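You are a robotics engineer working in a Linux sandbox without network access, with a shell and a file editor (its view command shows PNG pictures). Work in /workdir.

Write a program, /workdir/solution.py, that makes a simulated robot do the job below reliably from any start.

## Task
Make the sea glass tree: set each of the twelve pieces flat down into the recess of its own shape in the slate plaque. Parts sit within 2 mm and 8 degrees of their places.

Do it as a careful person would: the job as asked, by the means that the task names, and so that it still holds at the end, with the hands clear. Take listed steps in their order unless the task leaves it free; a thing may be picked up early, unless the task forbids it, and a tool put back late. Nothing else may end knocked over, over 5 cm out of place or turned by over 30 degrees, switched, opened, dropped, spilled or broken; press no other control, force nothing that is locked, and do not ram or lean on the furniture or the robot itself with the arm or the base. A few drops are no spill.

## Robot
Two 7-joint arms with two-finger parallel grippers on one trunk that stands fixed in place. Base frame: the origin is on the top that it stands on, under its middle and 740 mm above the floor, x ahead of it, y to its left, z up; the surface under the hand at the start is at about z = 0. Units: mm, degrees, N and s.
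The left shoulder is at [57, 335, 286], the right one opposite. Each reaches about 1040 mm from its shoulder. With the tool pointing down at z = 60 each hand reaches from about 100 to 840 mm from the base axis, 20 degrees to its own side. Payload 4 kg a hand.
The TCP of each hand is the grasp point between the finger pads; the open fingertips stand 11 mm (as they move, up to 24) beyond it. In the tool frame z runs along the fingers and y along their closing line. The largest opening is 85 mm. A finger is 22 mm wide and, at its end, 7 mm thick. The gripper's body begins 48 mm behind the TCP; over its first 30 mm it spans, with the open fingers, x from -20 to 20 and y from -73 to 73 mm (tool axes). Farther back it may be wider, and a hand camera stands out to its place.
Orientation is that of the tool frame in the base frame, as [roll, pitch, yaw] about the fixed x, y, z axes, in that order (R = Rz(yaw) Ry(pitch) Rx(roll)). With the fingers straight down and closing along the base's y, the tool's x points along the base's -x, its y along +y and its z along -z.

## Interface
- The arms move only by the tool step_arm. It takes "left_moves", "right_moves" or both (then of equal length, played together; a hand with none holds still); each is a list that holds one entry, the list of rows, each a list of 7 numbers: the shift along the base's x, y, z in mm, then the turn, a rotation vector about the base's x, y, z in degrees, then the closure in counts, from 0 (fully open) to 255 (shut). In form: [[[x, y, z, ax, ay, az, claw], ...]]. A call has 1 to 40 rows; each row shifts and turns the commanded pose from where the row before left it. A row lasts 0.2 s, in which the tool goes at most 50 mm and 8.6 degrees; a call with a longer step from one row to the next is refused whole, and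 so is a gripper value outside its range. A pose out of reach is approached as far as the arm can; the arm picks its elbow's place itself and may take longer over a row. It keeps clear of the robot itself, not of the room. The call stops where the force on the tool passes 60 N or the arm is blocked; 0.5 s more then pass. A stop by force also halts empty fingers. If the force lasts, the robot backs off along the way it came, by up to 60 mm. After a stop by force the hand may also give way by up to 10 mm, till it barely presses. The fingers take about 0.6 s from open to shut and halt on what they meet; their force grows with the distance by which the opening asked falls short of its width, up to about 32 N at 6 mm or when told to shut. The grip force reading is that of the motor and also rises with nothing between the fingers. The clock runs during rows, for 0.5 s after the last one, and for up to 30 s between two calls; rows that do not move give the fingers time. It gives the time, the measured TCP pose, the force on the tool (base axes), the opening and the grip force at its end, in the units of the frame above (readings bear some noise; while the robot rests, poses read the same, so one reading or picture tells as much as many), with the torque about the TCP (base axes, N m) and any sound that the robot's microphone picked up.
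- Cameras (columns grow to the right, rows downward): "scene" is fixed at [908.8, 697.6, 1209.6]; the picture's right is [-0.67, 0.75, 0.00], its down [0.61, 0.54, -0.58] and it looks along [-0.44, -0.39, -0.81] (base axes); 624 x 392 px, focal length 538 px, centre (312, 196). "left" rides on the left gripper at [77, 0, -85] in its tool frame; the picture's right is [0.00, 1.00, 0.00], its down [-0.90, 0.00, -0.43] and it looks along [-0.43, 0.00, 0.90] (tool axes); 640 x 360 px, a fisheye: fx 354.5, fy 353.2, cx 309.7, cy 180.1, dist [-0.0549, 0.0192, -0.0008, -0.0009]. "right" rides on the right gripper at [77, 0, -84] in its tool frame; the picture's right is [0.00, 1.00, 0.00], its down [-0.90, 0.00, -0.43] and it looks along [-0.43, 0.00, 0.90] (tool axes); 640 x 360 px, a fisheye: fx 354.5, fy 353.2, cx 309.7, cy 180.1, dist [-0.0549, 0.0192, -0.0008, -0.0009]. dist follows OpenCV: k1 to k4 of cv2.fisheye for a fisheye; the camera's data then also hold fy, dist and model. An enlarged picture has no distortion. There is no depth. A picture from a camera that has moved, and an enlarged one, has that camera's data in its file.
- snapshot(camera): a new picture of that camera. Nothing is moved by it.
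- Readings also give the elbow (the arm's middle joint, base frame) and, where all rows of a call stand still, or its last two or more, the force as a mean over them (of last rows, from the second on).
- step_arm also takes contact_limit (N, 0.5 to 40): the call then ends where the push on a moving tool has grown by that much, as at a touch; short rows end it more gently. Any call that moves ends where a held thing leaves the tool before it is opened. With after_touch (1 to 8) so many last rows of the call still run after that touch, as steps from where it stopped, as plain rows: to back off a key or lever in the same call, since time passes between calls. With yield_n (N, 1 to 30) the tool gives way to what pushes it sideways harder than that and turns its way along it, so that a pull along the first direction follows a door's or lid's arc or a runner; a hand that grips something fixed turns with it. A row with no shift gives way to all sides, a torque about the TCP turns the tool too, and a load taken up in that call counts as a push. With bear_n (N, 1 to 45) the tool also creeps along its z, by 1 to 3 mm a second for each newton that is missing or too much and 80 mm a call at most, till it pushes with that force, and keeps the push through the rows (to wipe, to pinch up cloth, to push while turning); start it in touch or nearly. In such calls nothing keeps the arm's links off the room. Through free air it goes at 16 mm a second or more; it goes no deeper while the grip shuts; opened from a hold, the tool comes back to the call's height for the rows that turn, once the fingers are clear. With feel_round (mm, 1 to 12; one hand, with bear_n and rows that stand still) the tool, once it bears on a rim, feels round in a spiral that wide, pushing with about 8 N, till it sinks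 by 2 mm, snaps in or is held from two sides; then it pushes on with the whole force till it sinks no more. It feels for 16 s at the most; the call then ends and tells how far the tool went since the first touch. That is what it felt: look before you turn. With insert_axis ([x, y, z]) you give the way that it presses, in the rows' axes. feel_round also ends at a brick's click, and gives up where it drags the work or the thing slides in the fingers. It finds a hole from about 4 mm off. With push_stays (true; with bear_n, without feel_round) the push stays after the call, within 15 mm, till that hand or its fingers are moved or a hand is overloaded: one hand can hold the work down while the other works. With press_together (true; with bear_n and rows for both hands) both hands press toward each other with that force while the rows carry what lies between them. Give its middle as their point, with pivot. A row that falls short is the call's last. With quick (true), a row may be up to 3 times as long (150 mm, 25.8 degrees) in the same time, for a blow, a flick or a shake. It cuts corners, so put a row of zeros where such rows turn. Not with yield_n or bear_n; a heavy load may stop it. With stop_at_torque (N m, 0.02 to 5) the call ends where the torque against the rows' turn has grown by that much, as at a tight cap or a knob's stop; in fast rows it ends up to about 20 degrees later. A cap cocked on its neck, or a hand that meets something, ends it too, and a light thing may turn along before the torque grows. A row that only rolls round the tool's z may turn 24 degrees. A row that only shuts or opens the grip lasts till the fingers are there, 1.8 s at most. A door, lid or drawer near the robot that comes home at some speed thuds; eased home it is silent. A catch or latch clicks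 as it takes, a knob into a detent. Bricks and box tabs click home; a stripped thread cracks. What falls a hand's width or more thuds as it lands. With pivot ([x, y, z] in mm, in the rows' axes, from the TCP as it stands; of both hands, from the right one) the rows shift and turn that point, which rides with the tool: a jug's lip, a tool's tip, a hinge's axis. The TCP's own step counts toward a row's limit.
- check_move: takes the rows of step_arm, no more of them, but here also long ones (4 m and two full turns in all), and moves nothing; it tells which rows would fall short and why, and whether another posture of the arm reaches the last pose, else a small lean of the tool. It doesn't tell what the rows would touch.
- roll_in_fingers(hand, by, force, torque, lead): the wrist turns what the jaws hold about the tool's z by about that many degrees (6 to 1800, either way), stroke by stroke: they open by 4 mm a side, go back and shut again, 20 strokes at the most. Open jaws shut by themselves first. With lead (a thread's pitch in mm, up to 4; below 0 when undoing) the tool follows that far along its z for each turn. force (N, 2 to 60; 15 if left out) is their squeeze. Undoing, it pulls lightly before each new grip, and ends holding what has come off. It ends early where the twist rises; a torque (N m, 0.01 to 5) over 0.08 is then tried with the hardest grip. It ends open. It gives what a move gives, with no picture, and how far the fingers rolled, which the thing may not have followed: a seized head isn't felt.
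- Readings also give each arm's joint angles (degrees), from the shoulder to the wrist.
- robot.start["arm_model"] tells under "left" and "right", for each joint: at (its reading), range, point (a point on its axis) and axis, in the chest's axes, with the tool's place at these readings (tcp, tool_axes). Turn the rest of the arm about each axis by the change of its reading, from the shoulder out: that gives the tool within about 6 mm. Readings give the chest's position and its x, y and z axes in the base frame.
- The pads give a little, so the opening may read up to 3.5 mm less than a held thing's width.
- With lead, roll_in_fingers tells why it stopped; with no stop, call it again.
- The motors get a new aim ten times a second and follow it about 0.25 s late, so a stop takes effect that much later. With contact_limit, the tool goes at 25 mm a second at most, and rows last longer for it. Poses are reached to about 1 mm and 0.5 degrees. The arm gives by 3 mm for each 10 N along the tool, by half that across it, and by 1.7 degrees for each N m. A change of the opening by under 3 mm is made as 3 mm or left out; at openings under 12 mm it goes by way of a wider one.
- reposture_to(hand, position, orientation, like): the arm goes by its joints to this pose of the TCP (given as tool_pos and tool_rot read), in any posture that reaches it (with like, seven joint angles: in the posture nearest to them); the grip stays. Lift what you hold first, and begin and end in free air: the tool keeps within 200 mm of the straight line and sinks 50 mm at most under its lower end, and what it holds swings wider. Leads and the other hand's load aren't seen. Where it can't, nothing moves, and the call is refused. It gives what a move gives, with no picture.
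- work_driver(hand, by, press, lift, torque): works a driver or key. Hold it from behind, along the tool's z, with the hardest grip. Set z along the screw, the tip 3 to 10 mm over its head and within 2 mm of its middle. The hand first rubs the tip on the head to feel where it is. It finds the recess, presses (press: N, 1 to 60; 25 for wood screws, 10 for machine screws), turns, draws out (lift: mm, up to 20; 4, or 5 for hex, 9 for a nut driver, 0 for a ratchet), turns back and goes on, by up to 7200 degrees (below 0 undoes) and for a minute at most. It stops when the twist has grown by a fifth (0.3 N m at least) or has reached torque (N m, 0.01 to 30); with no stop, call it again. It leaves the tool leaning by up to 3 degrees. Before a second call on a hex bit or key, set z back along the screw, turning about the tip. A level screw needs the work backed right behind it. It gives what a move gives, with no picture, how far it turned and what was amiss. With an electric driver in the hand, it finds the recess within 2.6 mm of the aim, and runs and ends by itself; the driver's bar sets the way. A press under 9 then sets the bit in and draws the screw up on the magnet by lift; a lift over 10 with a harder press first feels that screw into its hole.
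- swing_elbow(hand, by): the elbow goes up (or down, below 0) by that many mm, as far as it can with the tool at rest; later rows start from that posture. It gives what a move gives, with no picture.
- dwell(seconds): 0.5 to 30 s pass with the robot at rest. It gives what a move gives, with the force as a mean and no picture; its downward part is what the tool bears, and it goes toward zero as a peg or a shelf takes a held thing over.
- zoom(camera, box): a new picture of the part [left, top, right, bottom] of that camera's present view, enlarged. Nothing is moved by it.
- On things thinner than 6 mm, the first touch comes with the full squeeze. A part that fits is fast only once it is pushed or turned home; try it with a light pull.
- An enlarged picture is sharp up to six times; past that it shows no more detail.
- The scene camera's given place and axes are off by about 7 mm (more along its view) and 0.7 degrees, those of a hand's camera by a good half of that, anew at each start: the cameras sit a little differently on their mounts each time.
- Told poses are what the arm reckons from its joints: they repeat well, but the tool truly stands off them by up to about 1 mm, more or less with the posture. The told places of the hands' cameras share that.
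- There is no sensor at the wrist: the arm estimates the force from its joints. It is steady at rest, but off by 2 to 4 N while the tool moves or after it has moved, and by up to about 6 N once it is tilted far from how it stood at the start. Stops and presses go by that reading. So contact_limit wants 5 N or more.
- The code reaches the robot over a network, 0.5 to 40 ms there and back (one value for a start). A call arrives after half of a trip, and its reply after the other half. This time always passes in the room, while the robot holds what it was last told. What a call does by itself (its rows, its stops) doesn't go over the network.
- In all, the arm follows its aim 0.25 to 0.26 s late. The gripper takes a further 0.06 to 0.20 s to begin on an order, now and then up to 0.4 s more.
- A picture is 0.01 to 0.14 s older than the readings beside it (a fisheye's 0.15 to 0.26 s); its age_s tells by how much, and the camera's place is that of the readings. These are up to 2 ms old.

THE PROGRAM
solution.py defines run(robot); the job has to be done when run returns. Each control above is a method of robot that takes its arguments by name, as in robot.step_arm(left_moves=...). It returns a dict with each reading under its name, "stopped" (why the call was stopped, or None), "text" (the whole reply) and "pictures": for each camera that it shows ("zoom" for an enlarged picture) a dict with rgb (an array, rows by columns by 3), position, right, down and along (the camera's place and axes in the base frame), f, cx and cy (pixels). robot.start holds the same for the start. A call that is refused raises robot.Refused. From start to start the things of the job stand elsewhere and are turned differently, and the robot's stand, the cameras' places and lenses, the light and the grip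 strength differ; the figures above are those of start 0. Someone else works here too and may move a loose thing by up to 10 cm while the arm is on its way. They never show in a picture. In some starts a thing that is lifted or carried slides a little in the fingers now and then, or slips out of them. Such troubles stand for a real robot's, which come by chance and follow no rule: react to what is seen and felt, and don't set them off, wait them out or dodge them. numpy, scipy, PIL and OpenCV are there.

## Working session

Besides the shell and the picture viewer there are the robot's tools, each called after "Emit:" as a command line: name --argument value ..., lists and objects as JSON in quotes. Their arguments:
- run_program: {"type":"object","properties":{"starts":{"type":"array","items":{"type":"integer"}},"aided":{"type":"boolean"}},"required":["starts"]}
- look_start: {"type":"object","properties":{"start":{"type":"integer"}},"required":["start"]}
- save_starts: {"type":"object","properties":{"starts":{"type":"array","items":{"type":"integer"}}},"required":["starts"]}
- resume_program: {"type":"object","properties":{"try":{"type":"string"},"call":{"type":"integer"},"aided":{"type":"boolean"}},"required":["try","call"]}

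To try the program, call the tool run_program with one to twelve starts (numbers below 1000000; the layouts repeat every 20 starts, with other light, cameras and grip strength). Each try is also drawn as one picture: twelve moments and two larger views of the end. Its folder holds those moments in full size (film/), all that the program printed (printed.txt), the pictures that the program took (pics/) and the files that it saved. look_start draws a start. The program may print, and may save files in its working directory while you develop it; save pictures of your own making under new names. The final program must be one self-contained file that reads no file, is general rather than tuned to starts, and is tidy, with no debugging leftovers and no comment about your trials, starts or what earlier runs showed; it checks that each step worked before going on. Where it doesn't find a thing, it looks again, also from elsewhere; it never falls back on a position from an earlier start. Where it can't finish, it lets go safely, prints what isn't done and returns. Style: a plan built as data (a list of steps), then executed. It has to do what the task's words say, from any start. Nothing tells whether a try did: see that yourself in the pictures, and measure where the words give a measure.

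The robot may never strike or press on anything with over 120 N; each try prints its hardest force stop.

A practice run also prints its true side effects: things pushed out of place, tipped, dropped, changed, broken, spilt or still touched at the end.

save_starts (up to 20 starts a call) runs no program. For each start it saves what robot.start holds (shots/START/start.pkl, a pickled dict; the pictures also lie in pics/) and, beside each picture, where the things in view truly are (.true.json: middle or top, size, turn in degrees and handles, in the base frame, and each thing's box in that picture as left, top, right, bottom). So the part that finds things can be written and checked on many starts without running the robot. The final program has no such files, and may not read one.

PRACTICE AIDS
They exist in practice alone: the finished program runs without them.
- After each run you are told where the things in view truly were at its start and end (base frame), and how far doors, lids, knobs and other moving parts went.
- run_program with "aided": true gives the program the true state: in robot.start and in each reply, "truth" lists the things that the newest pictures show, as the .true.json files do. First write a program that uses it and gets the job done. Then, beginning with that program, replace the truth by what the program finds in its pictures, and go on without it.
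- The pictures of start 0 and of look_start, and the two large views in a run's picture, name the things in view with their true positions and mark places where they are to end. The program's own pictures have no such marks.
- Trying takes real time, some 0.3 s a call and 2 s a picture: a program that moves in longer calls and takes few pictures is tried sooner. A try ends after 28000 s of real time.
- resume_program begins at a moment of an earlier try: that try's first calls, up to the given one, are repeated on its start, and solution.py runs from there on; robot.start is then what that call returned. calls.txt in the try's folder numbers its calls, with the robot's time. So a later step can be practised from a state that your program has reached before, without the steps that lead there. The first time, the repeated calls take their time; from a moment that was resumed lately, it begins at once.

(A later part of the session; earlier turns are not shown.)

```bash
cd /workdir/dev; python3 fv.py 010_start7 23 90 010_start0 29 30; grep -n "yellow" ../runs/010_start7/trace.txt ../runs/010_start0/trace.txt | cut -c1-150
```

```text
../runs/010_start7/trace.txt:18:[131 t185]   rec23 yellow 3 #0 [ 390.2 -257.2   21.6] yaw134 tilt145 err0.43 d0.63 [0.63, 0.64]
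../runs/010_start7/trace.txt:23:[176 t240]   rec28 yellow 3 #0 [672.6 -44.2  40.2] yaw-70 tilt59 err0.44 d0.64 [0.68, 0.68]
../runs/010_start7/trace.txt:24:[179 t243]   rec29 yellow 4 #0 [673.4 -44.7  39.3] yaw-138 tilt122 err0.46 d0.67 [0.68, 0.7]
../runs/010_start7/trace.txt:25:[190 t260]   rec30 yellow 3 #0 [670.7 334.5  36.1] yaw-8 tilt68 err0.40 d0.59 [0.6, 0.61]
../runs/010_start7/trace.txt:26:[193 t264]   rec31 yellow 4 #0 [671.2 336.2  35.4] yaw60 tilt68 err0.42 d0.62 [0.62, 0.62]
../runs/010_start7/trace.txt:27:[196 t269]   rec32 yellow 5 #0 [673.2 329.4  28.7] yaw-115 tilt67 err0.45 d0.66 [0.67, 0.7]
../runs/010_start7/trace.txt:28:[206 t279]   rec33 yellow 3 #0 [180.8 139.8  24.2] yaw48 tilt0 err0.48 d0.48 [0.49, 0.51]
../runs/010_start7/trace.txt:29:[209 t284]   rec34 yellow 4 #0 [181.6 141.9  24.2] yaw76 tilt0 err0.52 d0.52 [0.53, 0.53]
../runs/010_start7/trace.txt:167:[469 t680]    rec89 yellow 3 #0 [ 392.6 -252.2   17.7] yaw-21 tilt91 err0.38 d0.58 [0.63, 0.66]
../runs/010_start7/trace.txt:168:[478 t692]    rec90 yellow 3 #0 [366.7 -16.   11.1] yaw-79 tilt2 err0.16 d0.33 [0.48]
../runs/010_start0/trace.txt:32:[181 t273]   rec29 yellow 3 none [ 183. -480.   20.]
../runs/010_start0/trace.txt:42:[200 t294]   rec30 yellow 3 #0 [ 399.9 -153.1   24.2] yaw-18 tilt180 err0.38 d0.38 [0.38, 0.53]
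../runs/010_start0/trace.txt:43:[203 t301]   rec31 yellow 4 #0 [ 398.3 -152.3   24.3] yaw152 tilt0 err0.09 d0.09 [0.39, 0.5]
```

View /workdir/pics/a.png

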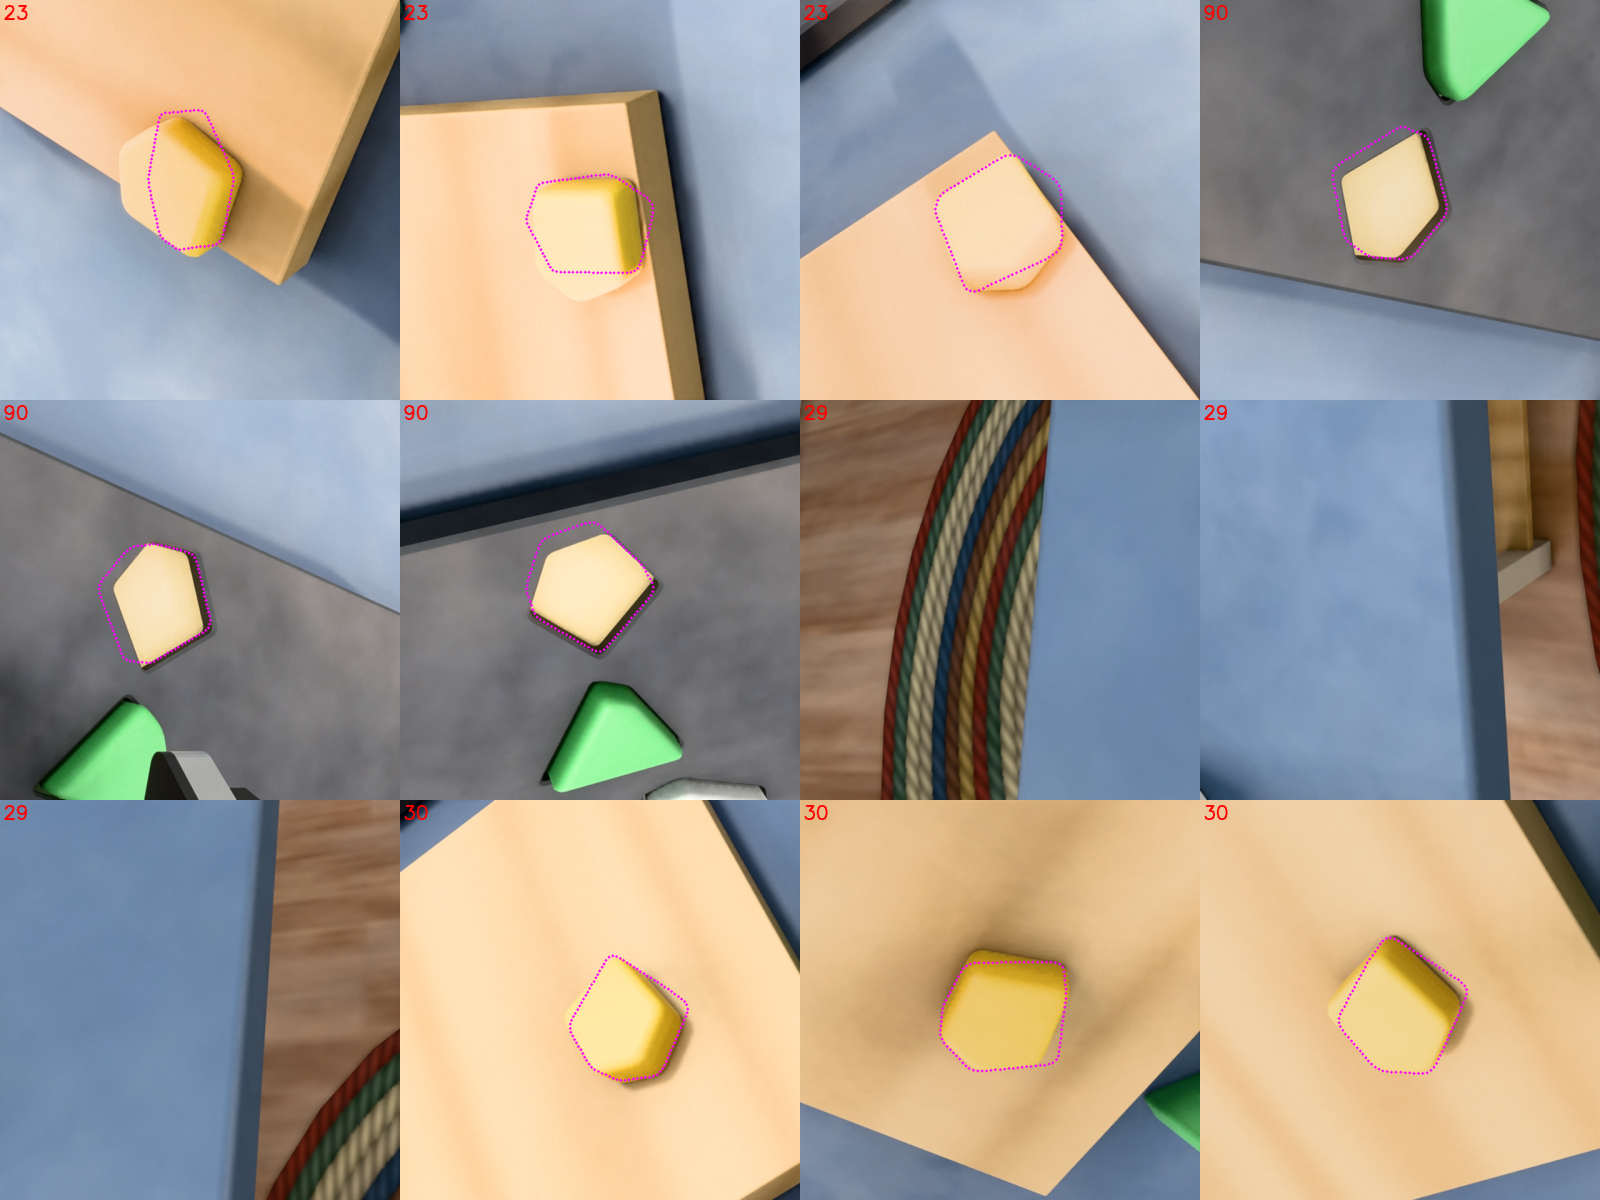

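```bash
cd /workdir; wc -l src/*.py; cat src/00_head.py src/10_geom.py src/20_things.py
```

```text
   26 src/00_head.py
   88 src/10_geom.py
  177 src/20_things.py
  376 src/30_vision.py
   95 src/35_chart.py
  212 src/40_arm.py
   79 src/50_grasps.py
  168 src/60_scene.py
  481 src/70_job.py
 1702 total
"""Sea glass tree: sets twelve glass pieces into their recesses in a slate plaque.

Units are mm, degrees and N; poses are 4x4 matrices in the robot's base frame.
"""
import functools
import itertools
import warnings
from dataclasses import dataclass, field

import cv2
import numpy as np
from scipy import ndimage
from scipy.optimize import least_squares
from scipy.spatial.transform import Rotation

warnings.filterwarnings("ignore", message="Gimbal lock")


class Trouble(Exception):
    """A step did not work out."""


class OutOfReach(Trouble):
    """An arm did not get to where it was sent."""


# ---------------------------------------------------------------- geometry

X, Y, Z = np.eye(3)


def norm(v):
    return np.linalg.norm(v, axis=-1)


def unit(v):
    v = np.asarray(v, float)
    return v / np.maximum(norm(v), 1e-12)[..., None]


def pose(position=(0, 0, 0), rotation=np.eye(3)):
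    position, rotation = np.asarray(position, float), np.asarray(rotation, float)
    result = np.zeros(np.broadcast_shapes(position.shape[:-1], rotation.shape[:-2]) + (4, 4))
    result[..., :3, :3], result[..., :3, 3], result[..., 3, 3] = rotation, position, 1
    return result


def turn(axis, degrees=1.0):
    """Rotation matrices about an axis; a rotation vector may be given alone."""
    vector = np.asarray(axis, float) * np.asarray(degrees, float)[..., None]
    flat = Rotation.from_rotvec(vector.reshape(-1, 3), degrees=True).as_matrix()
    return flat.reshape(vector.shape + (3,))


def turn_vector(rotation):
    return Rotation.from_matrix(rotation).as_rotvec(degrees=True)


def inverse(frame):
    back = np.swapaxes(frame[..., :3, :3], -1, -2)
    return pose(-(back @ frame[..., :3, 3:])[..., 0], back)


def apply(frame, points):
    return np.asarray(points) @ np.swapaxes(frame[..., :3, :3], -1, -2) + frame[..., None, :3, 3]


def shifted(frame, by):
    return pose(frame[..., :3, 3] + by, frame[..., :3, :3])


def backed(tool, by):
    """The tool drawn back along its fingers."""
    return shifted(tool, -by * tool[..., :3, 2])


def nudged(frame, change):
    """The frame shifted by change[:3] and turned about its own origin by change[3:]."""
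    change = np.asarray(change, float)
    return pose(frame[..., :3, 3] + change[..., :3], turn(change[..., 3:]) @ frame[..., :3, :3])


def difference(start, end):
    """The change that nudges start to end."""
    return np.r_[end[:3, 3] - start[:3, 3], turn_vector(end[:3, :3] @ start[:3, :3].T)]


def near(a, b, mm, degrees):
    change = difference(a, b)
    return norm(change[:3]) <= mm and norm(change[3:]) <= degrees


def angle(a, b):
    return np.degrees(np.arccos(np.clip(np.sum(unit(a) * unit(b), -1), -1, 1)))


def swing(a, b):
    """The rotation vector of the shortest turn from direction a to direction b."""
    return unit(np.cross(a, b) + 1e-9 * X) * angle(a, b)[..., None]


def flat_pose(x, y, z, yaw):
    return pose((x, y, z), turn(Z, yaw))


def yaw_of(frame):
    return np.degrees(np.arctan2(frame[1, 0], frame[0, 0]))


def combinations(*values):
    """One array for each list of values; together they run through all combinations."""
    return np.array(list(itertools.product(*values)), float).T


# ---------------------------------------------------------------- the things of the job

# The recesses' corners in the plaque's frame. A name begins with the piece's colour.
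RECESSES = {
    "yellow star": [(19.1, 112.9), (5.5, 132.9), (-10.5, 130.8), (-17.9, 113.9), (0.0, 93.8)],
    "green tip": [(6.6, 80.6), (-3.3, 86.1), (-23.3, 52.2), (22.4, 51.1)],
    "aqua wedge": [(-9.1, 36.8), (-31.5, 34.7), (-47.4, 9.3), (-12.3, 6.1)],
    "white wedge": [(50.9, 11.1), (49.8, 20.4), (20.2, 36.8), (8.2, 33.5), (8.2, 9.1)],
    "green sail": [(-36.2, -35.8), (-37.3, -4.2), (-47.5, -5.3), (-77.9, -37.9)],
    "blue bar": [(19.7, -13.4), (-20.9, -13.3), (-18.7, -30.8), (20.8, -36.0)],
    "aqua hexagon": [(75.1, -26.3), (64.5, -10.4), (48.7, -6.2), (37.2, -23.9), (39.3, -37.9),
                     (60.3, -39.0)],
    "aqua sail": [(-60.3, -66.7), (-82.1, -50.0), (-106.7, -74.6), (-59.2, -82.0)],
    "white block": [(-11.3, -79.8), (-11.2, -54.4), (-29.3, -52.3), (-42.9, -64.7), (-42.9, -84.0)],
    "green pentagon": [(49.0, -76.7), (41.5, -58.4), (15.6, -55.3), (6.0, -70.3), (20.7, -83.0)],
    "blue sail": [(107.8, -82.0), (78.2, -49.3), (66.3, -53.6), (64.2, -82.0)],
    "brown trunk": [(19.9, -125.9), (12.5, -100.4), (-12.6, -101.4), (-22.2, -127.0)],
}
PLAQUE_SIZE, BOARD_SIZE = (236, 284, 16), (170, 240, 18)
RECESS_FLOOR, RECESS_LIP = 11.1, 15.0
THICKNESS, CLEARANCE, CORNER_CUT = 12.5, 0.95, 3.25
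# A piece's rounded side: (height from its middle, inset from its outline).
PROFILE = ((-6.25, 1.2), (-6.05, 0.6), (-5.55, 0.17), (-4.8, 0.0),
           (4.15, 0.0), (5.2, 0.22), (5.95, 0.8), (6.25, 1.6))


def sides_of(polygon):
    """Outward normals of a counter-clockwise polygon's sides, and their distances."""
    along = unit(np.roll(polygon, -1, 0) - polygon)
    normals = np.c_[along[:, 1], -along[:, 0]]
    return normals, np.sum(normals * polygon, 1)


def inset(polygon, by):
    normals = sides_of(polygon)[0]
    before = np.roll(normals, 1, 0)
    return polygon - by * (normals + before) / (1 + np.sum(normals * before, 1))[:, None]


def at_height(points, z):
    return np.c_[points, np.broadcast_to(z, len(points))]


class Solid:
    """A convex prism: a polygon between two heights in a frame."""

    def __init__(self, polygon, low, high, frame=np.eye(4), normals=None):
        normals = sides_of(polygon)[0] if normals is None else normals
        rotation = frame[:3, :3]
        self.frame = frame
        self.corners = apply(frame, np.r_[at_height(polygon, low), at_height(polygon, high)])
        self.normals = np.r_[at_height(normals, 0), [Z, -Z]] @ rotation.T
        self.offsets = (self.corners @ self.normals.T).max(0)
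        self.edges = np.r_[np.cross(self.normals[:-2], rotation[:, 2]), [rotation[:, 2]]]
        self.middle = self.corners.mean(0)
        self.radius = norm(self.corners - self.middle).max()

    def outside(self, points):
        """How far points lie outside; negative inside."""
        return (points @ self.normals.T - self.offsets).max(-1)

    def hides(self, points, eye, margin=0.6):
        rays = eye - points
        start = (points + 2 * unit(rays)) @ self.normals.T - self.offsets - margin
        slope = rays @ self.normals.T
        crossing = -start / np.where(np.abs(slope) < 1e-9, 1e-9, slope)
        enter = np.where(slope < 0, crossing, 0).max(-1)
        leave = np.where(slope >= 0, crossing, 1).min(-1)
        return np.maximum(enter, 0) < leave


def rectangle(half_x, half_y):
    return np.array([(1, -1), (1, 1), (-1, 1), (-1, -1)], float) * (half_x, half_y)


def slab(frame, size):
    return Solid(rectangle(size[0] / 2, size[1] / 2), 0, size[2], frame)


def post(x, y, radius, height):
    return Solid(radius * turn(Z, np.arange(0, 360, 30))[:, :2, 0], 0, height, pose((x, y, 0)))


ROBOT_FEET = [post(60, 330, 50, 340), post(60, -330, 50, 340), post(0, 0, 60, 340)]
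TABLE = Solid(rectangle(2000, 2000), -500, 0)


class Piece:
    """A piece's shape, in a frame at its middle with z out of its upper face."""

    def __init__(self, name):
        self.name, self.colour = name, name.split()[0]
        self.recess = np.array(RECESSES[name])
        moments = cv2.moments(self.recess.astype(np.float32))
        middle = np.array([moments["m10"], moments["m01"]]) / moments["m00"]
        self.seat = pose((*middle, RECESS_FLOOR + THICKNESS / 2))
        self.normals = sides_of(self.recess)[0]
        corners = inset(self.recess - middle, CLEARANCE)[:, None]
        back, ahead = (unit(np.roll(corners, by, 0) - corners) for by in (1, -1))
        share = np.linspace(0, 1, 5)[:, None]
        curves = corners + CORNER_CUT * ((1 - share) ** 2 * back + share ** 2 * ahead)
        spokes = unit(share * ahead - (1 - share) * back)[..., ::-1] * (1, -1)
        self.outline, self.tips = curves.reshape(-1, 2), curves[:, 2]
        self.facets = np.r_[self.normals, spokes[:, 2]]
        self.skin = np.concatenate([at_height((curves - by * spokes).reshape(-1, 2), z)
                                    for z, by in PROFILE])

    def solid(self, frame):
        return Solid(self.outline, -THICKNESS / 2, THICKNESS / 2, frame, self.facets)


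PIECES = [Piece(name) for name in RECESSES]

# The gripper: the pads' half width and length, and the shape of the rest.
PAD_HALF, PAD_LENGTH = 11.0, 37.5


def tip_depth(width):
    """How far the fingertips stand beyond the TCP at this opening."""
    return np.sqrt(57.0 ** 2 - ((np.asarray(width) - 11.9) / 2) ** 2) - 32.2


def hand_boxes(shut, wide):
    """Boxes (lowest corners, highest corners) in the tool frame that hold the hand while its
    opening goes from shut to wide. The two pads come first, then the rest of the fingers."""
    shut, wide = np.broadcast_arrays(np.asarray(shut, float), np.asarray(wide, float))
    tip, inner, outer, same = tip_depth(shut), shut / 2, wide / 2, np.ones_like(shut)
    boxes = []
    for half, near_side, far_side, first, last in ((PAD_HALF, 0, 7.5, 0, PAD_LENGTH),
                                                   (8, 7, 14.5, 5, 40), (15, 1, 33, 38, 58)):
        for sign in (1, -1):
            sides = np.sort([sign * (inner + near_side), sign * (outer + far_side)], 0)
            boxes.append([(-half * same, sides[0], tip_depth(wide) - last),
                          (half * same, sides[1], tip - first)])
    reach = np.minimum(outer + 48, 75)
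    boxes.append([(-20 * same, -reach, -90 * same), (20 * same, reach, tip - 56)])
    for low, high in (((-56, -40, -135), (40, 40, -72)), ((40, -23, -115), (98, 23, -72)),
                      ((-47, -47, -310), (47, 47, -130)), ((0, -48, -165), (78, 48, -120))):
        boxes.append([[value * same for value in corner] for corner in (low, high)])
    return np.moveaxis(np.array(boxes), (1, 0, 2), (0, -2, -1))


def hand_solids(tool, width, gap=0.0):
    solids = []
    for low, high in zip(*hand_boxes(width, width + 2 * gap)):
        polygon = rectangle(*(high - low)[:2] / 2) + (low + high)[:2] / 2
        solids.append(Solid(polygon, low[2], high[2], tool))
    return solids


def lowest(tools, boxes):
    """The height of the hand's lowest point at each tool pose."""
    up = tools[..., None, 2, :3]
    return tools[..., 2, 3] + np.minimum(boxes[0] * up, boxes[1] * up).sum(-1).min(-1)


def clearance(tools, boxes, solids, enough=8.0):
    """How far the hand at least stays from the solids at each tool pose, up to enough."""
    shape = (len(tools), *boxes.shape[-2:])
    middle, half = (np.broadcast_to((boxes[1] + sign * boxes[0]) / 2, shape) for sign in (1, -1))
    back, room = inverse(tools), np.full(len(tools), enough)
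    for solid in solids:
        away = norm(np.maximum(np.abs(apply(back, [solid.middle]) - middle) - half, 0)).min(1)
        close = np.flatnonzero((away < solid.radius + enough) & (room > 0))
        if len(close) == 0:
            continue
        rotations = tools[close, :3, :3]
        crossed = np.cross((solid.edges @ rotations)[:, :, None], np.eye(3)).reshape(len(close), -1, 3)
        axes = np.concatenate([np.broadcast_to(np.eye(3), rotations.shape), solid.normals @ rotations,
                               unit(crossed)], 1).swapaxes(1, 2)
        heights = apply(back[close], solid.corners) @ axes
        centres = middle[close] @ axes
        gaps = np.maximum(centres - heights.max(1)[:, None], heights.min(1)[:, None] - centres)
        room[close] = np.minimum(room[close], (gaps - half[close] @ np.abs(axes)).max(2).min(1))
    return room
```

```bash
cd /workdir; cat src/30_vision.py src/35_chart.py
```

```text
# ---------------------------------------------------------------- pictures


class View:
    """An enlarged picture with its camera's pose and what may block its sight."""

    def __init__(self, picture, correction=np.eye(4), screens=()):
        axes = np.array([picture["right"], picture["down"], picture["along"]]).T
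        self.told = pose(picture["position"], Rotation.from_matrix(axes).as_matrix())
        self.camera = self.told @ correction
        self.focal, self.centre = picture["f"], np.array([picture["cx"], picture["cy"]])
        self.size = np.array(picture["rgb"].shape[1::-1])
        self.screens = list(screens)
        self.rgb = cv2.GaussianBlur(picture["rgb"].astype(np.float32), (0, 0), 0.9)

    @property
    def eye(self):
        return self.camera[:3, 3]

    def project(self, points):
        local = (points - self.eye) @ self.camera[:3, :3]
        return local[..., :2] / np.maximum(local[..., 2:], 1) * self.focal + self.centre

    def rays(self, pixels):
        local = (pixels - self.centre) / self.focal
        return unit(np.concatenate([local, np.ones_like(local[..., :1])], -1) @ self.camera[:3, :3].T)

    def sample(self, points):
        """The picture's colours at a two-dimensional array of points."""
        pixels = self.project(points).astype(np.float32)
        return cv2.remap(self.rgb, pixels, None, cv2.INTER_LINEAR, borderMode=cv2.BORDER_REPLICATE)

    def sees(self, points, solids=(), margin=0.6):
        pixels = self.project(points)
        seen = np.all((pixels > 4) & (pixels < self.size - 5), -1)
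        for solid in [*self.screens, *solids]:
            seen &= ~solid.hides(points, self.eye, margin)
        return seen


def tones_of(rgb):
    """Colours as lightness, redness and blueness, on a scale on which shade changes only the first."""
    red, green, blue = np.moveaxis(np.log(rgb + 12), -1, 0)
    return np.stack([(red + green + blue) / 3, red - green, blue - green], -1)


def likeness(tones, colour):
    """How much each pixel leans to a colour; only contrasts in it have a meaning."""
    light, red, blue = np.moveaxis(tones, -1, 0)
    if colour == "green":
        return np.clip(np.minimum(-red, 0.25 * red - blue), -0.02, 0.3)
    if colour == "aqua":
        return np.clip(np.minimum(-0.45 * red - np.abs(blue) * 1.4, -0.5 * red + blue), -0.02, 0.2)
    if colour == "blue":
        return np.clip(blue + 0.12 * red + 0.08 * (light - 5), 0.05, 0.55)
    if colour == "brown":
        return np.clip(red + 0.1 * blue, 0.12, 0.45)
    if colour == "yellow":
        return np.clip(np.minimum(-0.22 * blue - 0.9 * np.abs(red - 0.04) + 0.15, -blue), 0, 0.35)
    return np.clip(0.3 * (light - 4.8) - 0.8 * np.hypot(red - 0.01, blue + 0.02), -0.2, 0.3)


# ---------------------------------------------------------------- fitting models to edges


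@dataclass
class Fit:
    frame: np.ndarray
    error: float        # typical distance of the model's edges from the picture's, in mm
    seen: float         # share of the model's edges that is in sight
    piece: Piece = None
    doubt: float = 0.0  # the error, and what else speaks against this pose


def peak_offsets(evidence, steps):
    """Where each row of evidence peaks, between its samples."""
    best = evidence[:, 1:-1].argmax(1) + 1
    before, top, after = (evidence[np.arange(len(best)), best + i] for i in (-1, 0, 1))
    between = np.clip(0.5 * (after - before) / np.maximum(2 * top - before - after, 1e-9), -1, 1)
    return steps[best] + between * (steps[1] - steps[0])


def fit_edges(views, frame, measure, reaches, freedom, slack=0.35):
    """Moves a frame till a model's edges lie on those in the pictures.

    measure(view, frame, reach) gives edge points, their normals across the line of sight, how
    far along these the picture's edge lies, and the share seen. freedom is how far the frame
    is expected to be off: three shifts and three turns, or a matrix with such moves as columns.
    """
    start, count = frame, len(views)
    freedom = np.diag(freedom) if np.ndim(freedom) == 1 else freedom
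    stiffness = np.eye(6 + 3 * count) / slack ** 2
    stiffness[:6, :6] = np.linalg.inv(freedom @ freedom.T)
    state = np.zeros(6 + 3 * count)
    for reach in reaches:
        rows, offsets, shares = [], [], []
        for i, view in enumerate(views):
            own = slice(6 + 3 * i, 9 + 3 * i)
            there = shifted(frame, state[own])
            points, normals, found, share = measure(view, there, reach)
            row = np.zeros((len(points), len(state)))
            row[:, :3] = row[:, own] = normals
            row[:, 3:6] = np.radians(np.cross(points - there[:3, 3], normals))
            rows.append(row)
            offsets.append(found)
            shares.append(share)
        rows, offsets = np.concatenate(rows), np.concatenate(offsets)
        if len(rows) < 10:
            return Fit(start, 9.0, 0.0)
        step = np.zeros(len(state))
        for scale in (1.0, 0.5, 0.25, 0.15):
            spread = max(scale * reach, 0.15)
            weights = 6 / (1 + ((offsets - rows @ step) / spread) ** 2) ** 2
            step = np.linalg.solve(rows.T @ (rows * weights[:, None]) + stiffness,
                                   rows.T @ (weights * offsets) - stiffness @ state)
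        frame = nudged(frame, step[:6])
        state = np.r_[difference(start, frame), (state + step)[6:]]
    error = np.minimum(np.abs(offsets - rows @ step), 0.8).mean()
    return Fit(frame, float(error), float(np.mean(shares)))


def side_points(polygon, spacing, skip):
    """Points along a polygon's sides, clear of the corners, and the outward normals there."""
    points, normals = [], []
    for a, b, normal in zip(polygon, np.roll(polygon, -1, 0), sides_of(polygon)[0]):
        length = norm(b - a)
        along = np.linspace(skip, length - skip, max(int((length - 2 * skip) / spacing) + 1, 2))
        points += list(a + along[:, None] * (b - a) / length)
        normals += [normal] * len(along)
    return np.array(points), np.array(normals)


def measure_sides(view, frame, reach, points, normals, heights, signal, solids):
    """Finds upright sides where signal(rgb) falls outward. heights are those of the edge
    that shows where the normal points to the camera and where it points away."""
    outward = at_height(normals, 0) @ frame[:3, :3].T
    facing = np.sum(outward * (view.eye - apply(frame, at_height(points, 0))), 1) > 0
    points = apply(frame, at_height(points, np.where(facing, *heights)))
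    seen = view.sees(points, solids, 1.0 + reach / 2)
    if not seen.any():
        return points[seen], outward[seen], np.zeros(0), 0.0
    points, outward = points[seen], outward[seen]
    across = unit(np.cross(np.cross(frame[:3, 2], outward), points - view.eye))
    across *= np.sign(np.sum(across * outward, 1))[:, None]
    steps = np.linspace(-reach, reach, 41)
    values = signal(view.sample(points[:, None] + steps[:, None] * across[:, None]))
    fall = -ndimage.gaussian_filter1d(values, 1.0, axis=1, order=1, mode="nearest")
    return points, across, peak_offsets(fall, steps), seen.mean()


SURE, PASSABLE = 0.22, 0.32     # errors of fits, in mm
# How far a frame is free to move in a fit.
LEVEL = np.array([20, 20, 0.01, 0.001, 0.001, 10])
RESTING = np.array([20, 20, 0.3, 0.05, 0.05, 10])
FREE = np.array([20, 20, 20, 10, 10, 10.0])


def fit_plaque(views, frame, pieces, seated=(), solids=(), reaches=(3, 2, 1.5, 1), freedom=LEVEL):
    """Fits the plaque by the bright floors of these pieces' recesses, or by the seated pieces."""
    points, normals, heights = [], [], []
    for piece in pieces:
        there, outward = side_points(inset(piece.recess, CLEARANCE * (piece in seated)), 2.5, 2.2)
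        levels = (RECESS_LIP, RECESS_FLOOR + (THICKNESS - 1) * (piece in seated))
        points, normals, heights = [*points, *there], [*normals, *outward], heights + [levels] * len(there)

    def measure(view, there, reach):
        return measure_sides(view, there, reach, np.array(points), np.array(normals), np.transpose(heights),
                             lambda rgb: rgb.mean(-1), solids)

    return fit_edges(views, frame, measure, reaches, freedom)


def fit_board(views, frame, solids=(), reaches=(8, 4, 2, 1.5)):
    """Fits a board by the rim of its bright, warm top."""
    points, normals = side_points(rectangle(BOARD_SIZE[0] / 2, BOARD_SIZE[1] / 2), 6, 6)

    def measure(view, there, reach):
        return measure_sides(view, there, reach, points, normals, (BOARD_SIZE[2] - 0.2,) * 2,
                             lambda rgb: rgb[..., 0], solids)

    return fit_edges(views, frame, measure, reaches, LEVEL, slack=1.0)


# ---------------------------------------------------------------- fitting pieces

TONE_WEIGHTS = np.float32([0.3, 1.3, 1.0])
SHRINK = 4


def palette(tones, count):
    """A few tones that stand for all of these."""
    tones = tones[::max(len(tones) // 1500, 1)] * TONE_WEIGHTS
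    chosen = [np.median(tones, 0)]
    distances = norm(tones - chosen[0])
    for _ in range(count - 1):
        chosen.append(tones[np.argsort(distances)[int(0.985 * (len(tones) - 1))]])
        distances = np.minimum(distances, norm(tones - chosen[-1]))
    return np.array(chosen)


def belonging(tones, inner, outer):
    """From -1 to 1: whether tones are nearer to the inner palette than to the outer."""
    flat = (tones * TONE_WEIGHTS).reshape(-1, 3)
    mine, other = (np.sqrt(np.maximum(((flat ** 2).sum(1)[:, None] - 2 * flat @ p.T
                                       + (p ** 2).sum(1)).min(1), 0)) for p in (inner, outer))
    return ((other - mine) / (other + mine + 0.02)).reshape(tones.shape[:-1])


def contour(view, piece, frame, count=72):
    """Points of the piece on its outline in a view, and the outward normals there."""
    skin = apply(frame, piece.skin)
    pixels = view.project(skin)
    hull = cv2.convexHull(pixels.astype(np.float32), returnPoints=False)[:, 0]
    hull = np.r_[hull, hull[0]]
    arc = np.r_[0, np.cumsum(norm(np.diff(pixels[hull], axis=0)))]
    places = (np.arange(count) + 0.5) / count * arc[-1]
    index = np.searchsorted(arc, places) - 1
    first, along = skin[hull[index]], np.diff(skin[hull], axis=0)[index]
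    points = first + along * ((places - arc[index]) / np.diff(arc)[index])[:, None]
    normals = unit(np.cross(along, points - view.eye))
    return points, normals * np.sign(np.sum(normals * (points - frame[:3, 3]), 1))[:, None]


def fit_piece(views, piece, frame, solids=(), reaches=(3, 2, 1.5, 1.2, 1.2), freedom=FREE):
    """Fits a piece by its outline, told from its surroundings by their tones."""

    def measure(view, there, reach):
        points, normals = contour(view, piece, there)
        seen = view.sees(points, solids) & view.sees(points - normals, solids)
        if seen.sum() < 8:
            return points[:0], normals[:0], np.zeros(0), 0.0
        points, normals = points[seen], normals[seen]
        middle = there[:3, 3] + 0 * points
        deep = points - 0.6 * reach * normals
        inner = deep[:, None] + np.linspace(0, 0.8, 8)[:, None] * (middle - deep)[:, None]
        outer = points[:, None] + (0.6 * reach + np.arange(8) * 0.5)[:, None] * normals[:, None]
        inner, outer = (palette(tones_of(view.sample(places)).reshape(-1, 3), count)
                        for places, count in ((inner, 8), (outer, 14)))
        steps = np.linspace(-reach, reach, 33)
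        rgb = view.sample(points[:, None] + steps[:, None] * normals[:, None])
        region = np.cumsum(belonging(tones_of(rgb), inner, outer), 1) * (steps[1] - steps[0])
        change = norm(ndimage.gaussian_filter1d(rgb, 1.0, axis=1, order=1, mode="nearest"))
        change /= change.max(1, keepdims=True) + 1e-6
        return points, normals, peak_offsets(region + 0.8 * change, steps), seen.mean()

    fit = fit_edges(views, frame, measure, reaches, freedom)
    fit.piece, fit.doubt = piece, fit.error
    return fit


def blob(view, colour, point):
    """The pixels of the coloured thing that shows near a point, or None."""
    tones = tones_of(cv2.resize(view.rgb, tuple(view.size // SHRINK), interpolation=cv2.INTER_AREA))
    rows, columns = np.indices(tones.shape[:2])
    pixels = np.stack([columns, rows], -1) * SHRINK + (SHRINK - 1) / 2
    rays = view.rays(pixels)
    there = view.eye + rays * norm(point - view.eye)
    free = view.sees(there, margin=1.5)
    away = norm(there - point)
    score = cv2.GaussianBlur(likeness(tones, colour), (0, 0), 1.5)
    if (free & (away < 14)).sum() < 30 or (free & (away > 30)).sum() < 30:
        return None
    top = np.percentile(score[free & (away < 14)], 85)
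    ground = np.percentile(score[free & (away > 30)], 80)
    mask = free & (score > (top + ground) / 2)
    for _ in range(3):
        labels = ndimage.label(ndimage.binary_opening(mask & (away < 36), iterations=2))[0]
        votes = np.bincount(labels[away < 14], minlength=2)
        if votes[1:].max() < 10:
            return None
        mask = labels == votes[1:].argmax() + 1
        core = ndimage.binary_erosion(mask, iterations=2)
        middle = there[mask].mean(0)
        around = (free & (norm(there - middle) > 20) & ~ndimage.binary_dilation(mask, iterations=8)
                  & (score < (top + ground) / 2))
        if core.sum() < 10 or around.sum() < 30:
            return None
        kept, mask = mask, free & (belonging(tones, palette(tones[core], 6), palette(tones[around], 20)) > 0)
    return pixels[kept]


def trial_rotations():
    """Rotations spread over all the ways a piece can lie, stand or lean."""
    tips = [(0, 0), (180, 0)] + [(tilt, heading) for tilt in range(18, 180, 18)
                                 for heading in np.linspace(0, 360, int(20 * np.sin(np.radians(tilt))) + 1,
                                                            endpoint=False)]
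    tilt, heading = np.array(tips).T
    tipped = turn(Z, heading) @ turn(Y, tilt)
    return (tipped[:, None] @ turn(Z, np.arange(0, 360, 15))).reshape(-1, 3, 3)


TRIAL_ROTATIONS = trial_rotations()


def guesses(piece, normals, offsets, count=5):
    """Poses in which a piece best touches the planes that bound its blobs, with their costs."""
    corners = np.r_[at_height(piece.tips, -5.5), at_height(piece.tips, 5.1)]

    def misfit(rotations, places):
        turned = corners @ np.swapaxes(rotations, 1, 2)
        heights = turned @ normals.T
        levers = np.take_along_axis(turned, heights.argmax(1)[..., None], 1)
        return offsets - heights.max(1) - places @ normals.T, levers

    def cost(gaps):
        return np.log1p((gaps / np.where(gaps > 0, 0.8, 1.2)) ** 2).mean(1)

    rotations = TRIAL_ROTATIONS
    gaps = misfit(rotations, np.zeros((len(rotations), 3)))[0]
    places = gaps @ np.linalg.pinv(normals).T
    best = np.argsort(cost(gaps - places @ normals.T))[:150]
    rotations, places = rotations[best], places[best]
    for _ in range(8):
        gaps, levers = misfit(rotations, places)
        rows = np.concatenate([np.broadcast_to(normals, levers.shape),
                               np.radians(np.cross(levers, normals))], -1)
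        weighted = np.swapaxes(rows / (1 + gaps ** 2)[..., None], 1, 2)
        steps = np.linalg.solve(weighted @ rows + 0.02 * np.eye(6), weighted @ gaps[..., None])[..., 0]
        rotations, places = turn(steps[:, 3:]) @ rotations, places + steps[:, :3]
    costs, frames, result = cost(misfit(rotations, places)[0]), pose(places, rotations), []
    for i in np.argsort(costs):
        if not any(near(frames[i], other, 99, 20) for _, other in result):
            result.append((costs[i], frames[i]))
            if len(result) == count:
                break
    return result


def resting_pose(piece, frame, supports):
    """The pose near this one in which the piece lies on a face or stands on a side, or None."""
    downs = np.r_[[Z, -Z], at_height(piece.normals, 0)]
    leans = angle(downs @ frame[:3, :3].T, -Z) / np.where(downs[:, 2] == 0, 22, 35)
    down, (x, y, z) = downs[leans.argmin()], frame[:3, 3]
    level = max(solid.corners[:, 2].max() for solid in supports if solid.outside(np.array([x, y, 1])) < 2)
    height = level + (piece.skin @ down).max()
    if leans.min() > 1 or abs(z - height) > 7:
        return None
    return pose((x, y, height), turn(swing(frame[:3, :3] @ down, -Z)) @ frame[:3, :3])


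def gap_below(piece, frame, supports):
    """How far the piece floats clear of its supports; negative where it is sunk into one."""
    skin = apply(frame, piece.skin)
    return min(solid.outside(skin).min() for solid in supports)


def recognise(views, pieces, point, supports, solids):
    """Fits of these pieces, all of one colour, to the thing near a point; the best first."""
    normals, offsets = [], []
    for view in views:
        pixels = blob(view, pieces[0].colour, point)
        if pixels is not None:
            spokes = turn(Z, np.arange(0, 360, 15))[:, :2, 0]
            touching = pixels[(pixels @ spokes.T).argmax(0)] + spokes * SHRINK / 2
            normals.append(unit(np.cross(view.rays(touching + spokes[:, ::-1] * (-1, 1)), view.rays(touching))))
            offsets.append(normals[-1] @ view.eye)
    if len(normals) < 2:
        return []
    normals, offsets = np.concatenate(normals), np.concatenate(offsets)
    trials = sorted(((cost, piece, frame) for piece in pieces
                     for cost, frame in guesses(piece, normals, offsets)), key=lambda t: t[0])
    fits = []
    for cost, piece, frame in trials[:7]:
        if cost > trials[0][0] + 0.5:
            break
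        free = fit_piece(views, piece, frame, supports[1:] + solids)
        floating = abs(gap_below(piece, free.frame, supports))
        free.doubt = 1.15 * free.error + 0.04 * np.clip(floating - 0.5, 1, 3.5)
        resting = resting_pose(piece, free.frame, supports)
        if resting is not None:
            rested = fit_piece(views, piece, resting, supports[1:] + solids, freedom=RESTING)
            free = min(free, rested, key=lambda fit: fit.doubt)
        fits.append(free)
    return sorted(fits, key=lambda fit: fit.doubt)


# ---------------------------------------------------------------- searching the table

CELL = 3
GRID = np.stack(np.meshgrid(np.arange(0, 720, CELL), np.arange(-690, 690, CELL), indexing="ij"), -1)


def chart(view, height):
    """The view's tones as seen from straight above, and where it sees the table."""
    points = np.dstack([GRID, np.full(GRID.shape[:2], height)])
    return tones_of(view.sample(points)), view.sees(points, margin=4)


def blend(layers, seen):
    """The mean of charted layers; its median stands in where nothing is seen."""
    count = np.sum(seen, 0)
    mean = np.sum(np.multiply(layers, seen), 0) / np.maximum(count, 1)
    return np.where(count > 0, mean, np.median(mean[count > 0])).astype(np.float32)


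def match_shape(image, layers, yaws, count):
    """The level frames where a pattern best matches; layers are its (polygon, value) pairs."""
    half = int(max(norm(polygon).max() for polygon, _ in layers) / CELL) + 1
    padded = cv2.copyMakeBorder(image, *[half] * 4, cv2.BORDER_CONSTANT, value=float(np.median(image)))
    scores = []
    for yaw in yaws:
        pattern = np.full((2 * half + 1,) * 2, np.nan, np.float32)
        for polygon, value in layers:
            cells = (polygon @ turn(Z, yaw)[:2, :2].T)[:, ::-1] / CELL + half
            cv2.fillConvexPoly(pattern, np.round(cells * 16).astype(np.int32), value, shift=4)
        pattern = np.nan_to_num(pattern - np.nanmean(pattern))
        scores.append(cv2.matchTemplate(padded, pattern, cv2.TM_CCORR))
    scores, frames = np.array(scores), []
    for _ in range(count):
        which, *cell = np.unravel_index(scores.argmax(), scores.shape)
        place = GRID[tuple(cell)]
        frames.append(flat_pose(*place, 0, yaws[which]))
        scores[:, norm(GRID - place) < 160] = -np.inf
    return frames


def table_cells(warmth):
    """The cells within the hull of the largest cool-toned region."""
    labels = ndimage.label(ndimage.binary_opening(warmth < 0.1, iterations=4))[0]
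    cells = np.argwhere(labels == np.bincount(labels[labels > 0]).argmax())
    hull = cv2.convexHull(cells[:, ::-1].astype(np.int32))
    return ndimage.binary_erosion(cv2.fillConvexPoly(np.zeros(warmth.shape, np.uint8), hull, 1), iterations=3)


def spot_furniture(views):
    """The table's cells, a rough frame of the dark plaque and those of the two wooden boards."""
    tones, seen = zip(*(chart(view, PLAQUE_SIZE[2]) for view in views))
    light, red, blue = np.moveaxis(np.array(tones), -1, 0)
    light, warmth = blend(light, seen), blend(np.clip(red - blue, 0, 0.3), seen)
    detail = np.tanh(3 * (light - cv2.GaussianBlur(light, (0, 0), 25 / CELL)))
    outline = rectangle(PLAQUE_SIZE[0] / 2, PLAQUE_SIZE[1] / 2)
    pattern = [(outline, 0)] + [(piece.recess, 1) for piece in PIECES]
    plaque = match_shape(detail, pattern, np.arange(0, 360, 3), 1)[0]
    outline = rectangle(BOARD_SIZE[0] / 2, BOARD_SIZE[1] / 2)
    pattern = [(inset(outline, -25), 0), (outline, 1)]
    table = table_cells(np.where(np.any(seen, 0), warmth, 1))
    return table, plaque, match_shape(warmth * table, pattern, np.arange(0, 180, 2), 2)


def disc(mm):
    return cv2.getStructuringElement(cv2.MORPH_ELLIPSE, (int(mm / CELL) // 2 * 2 + 1,) * 2)


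def spot_colours(views, height):
    """For each colour, a map of how much a patch of a piece's size stands out in it."""
    tones, seen = zip(*(chart(view, height) for view in views))
    maps = {}
    for colour in {piece.colour for piece in PIECES}:
        layers = []
        for layer, visible in zip(tones, seen):
            score = likeness(layer, colour)
            score = np.where(visible, score, np.median(score[visible]))
            score = np.clip(60 + 340 * score, 0, 255).astype(np.uint8)
            ground = cv2.dilate(cv2.medianBlur(score, 75 // CELL // 2 * 2 + 1), disc(48))
            excess = cv2.subtract(cv2.morphologyEx(score, cv2.MORPH_OPEN, disc(10)), ground) / 340
            layers.append(cv2.GaussianBlur(excess, (0, 0), 6 / CELL))
        strength = blend(np.sqrt(layers), seen) ** 2
        maps[colour] = strength * np.minimum(np.sum(seen, 0) / 2, 1)
    return maps


def peaks(strength, count):
    """The strongest places of a map, a piece's size apart."""
    strength, places = strength.copy(), []
    for _ in range(count):
        cell = np.unravel_index(strength.argmax(), strength.shape)
        places.append((strength[cell], GRID[cell]))
        strength[norm(GRID - GRID[cell]) < 30] = 0
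    return places
```

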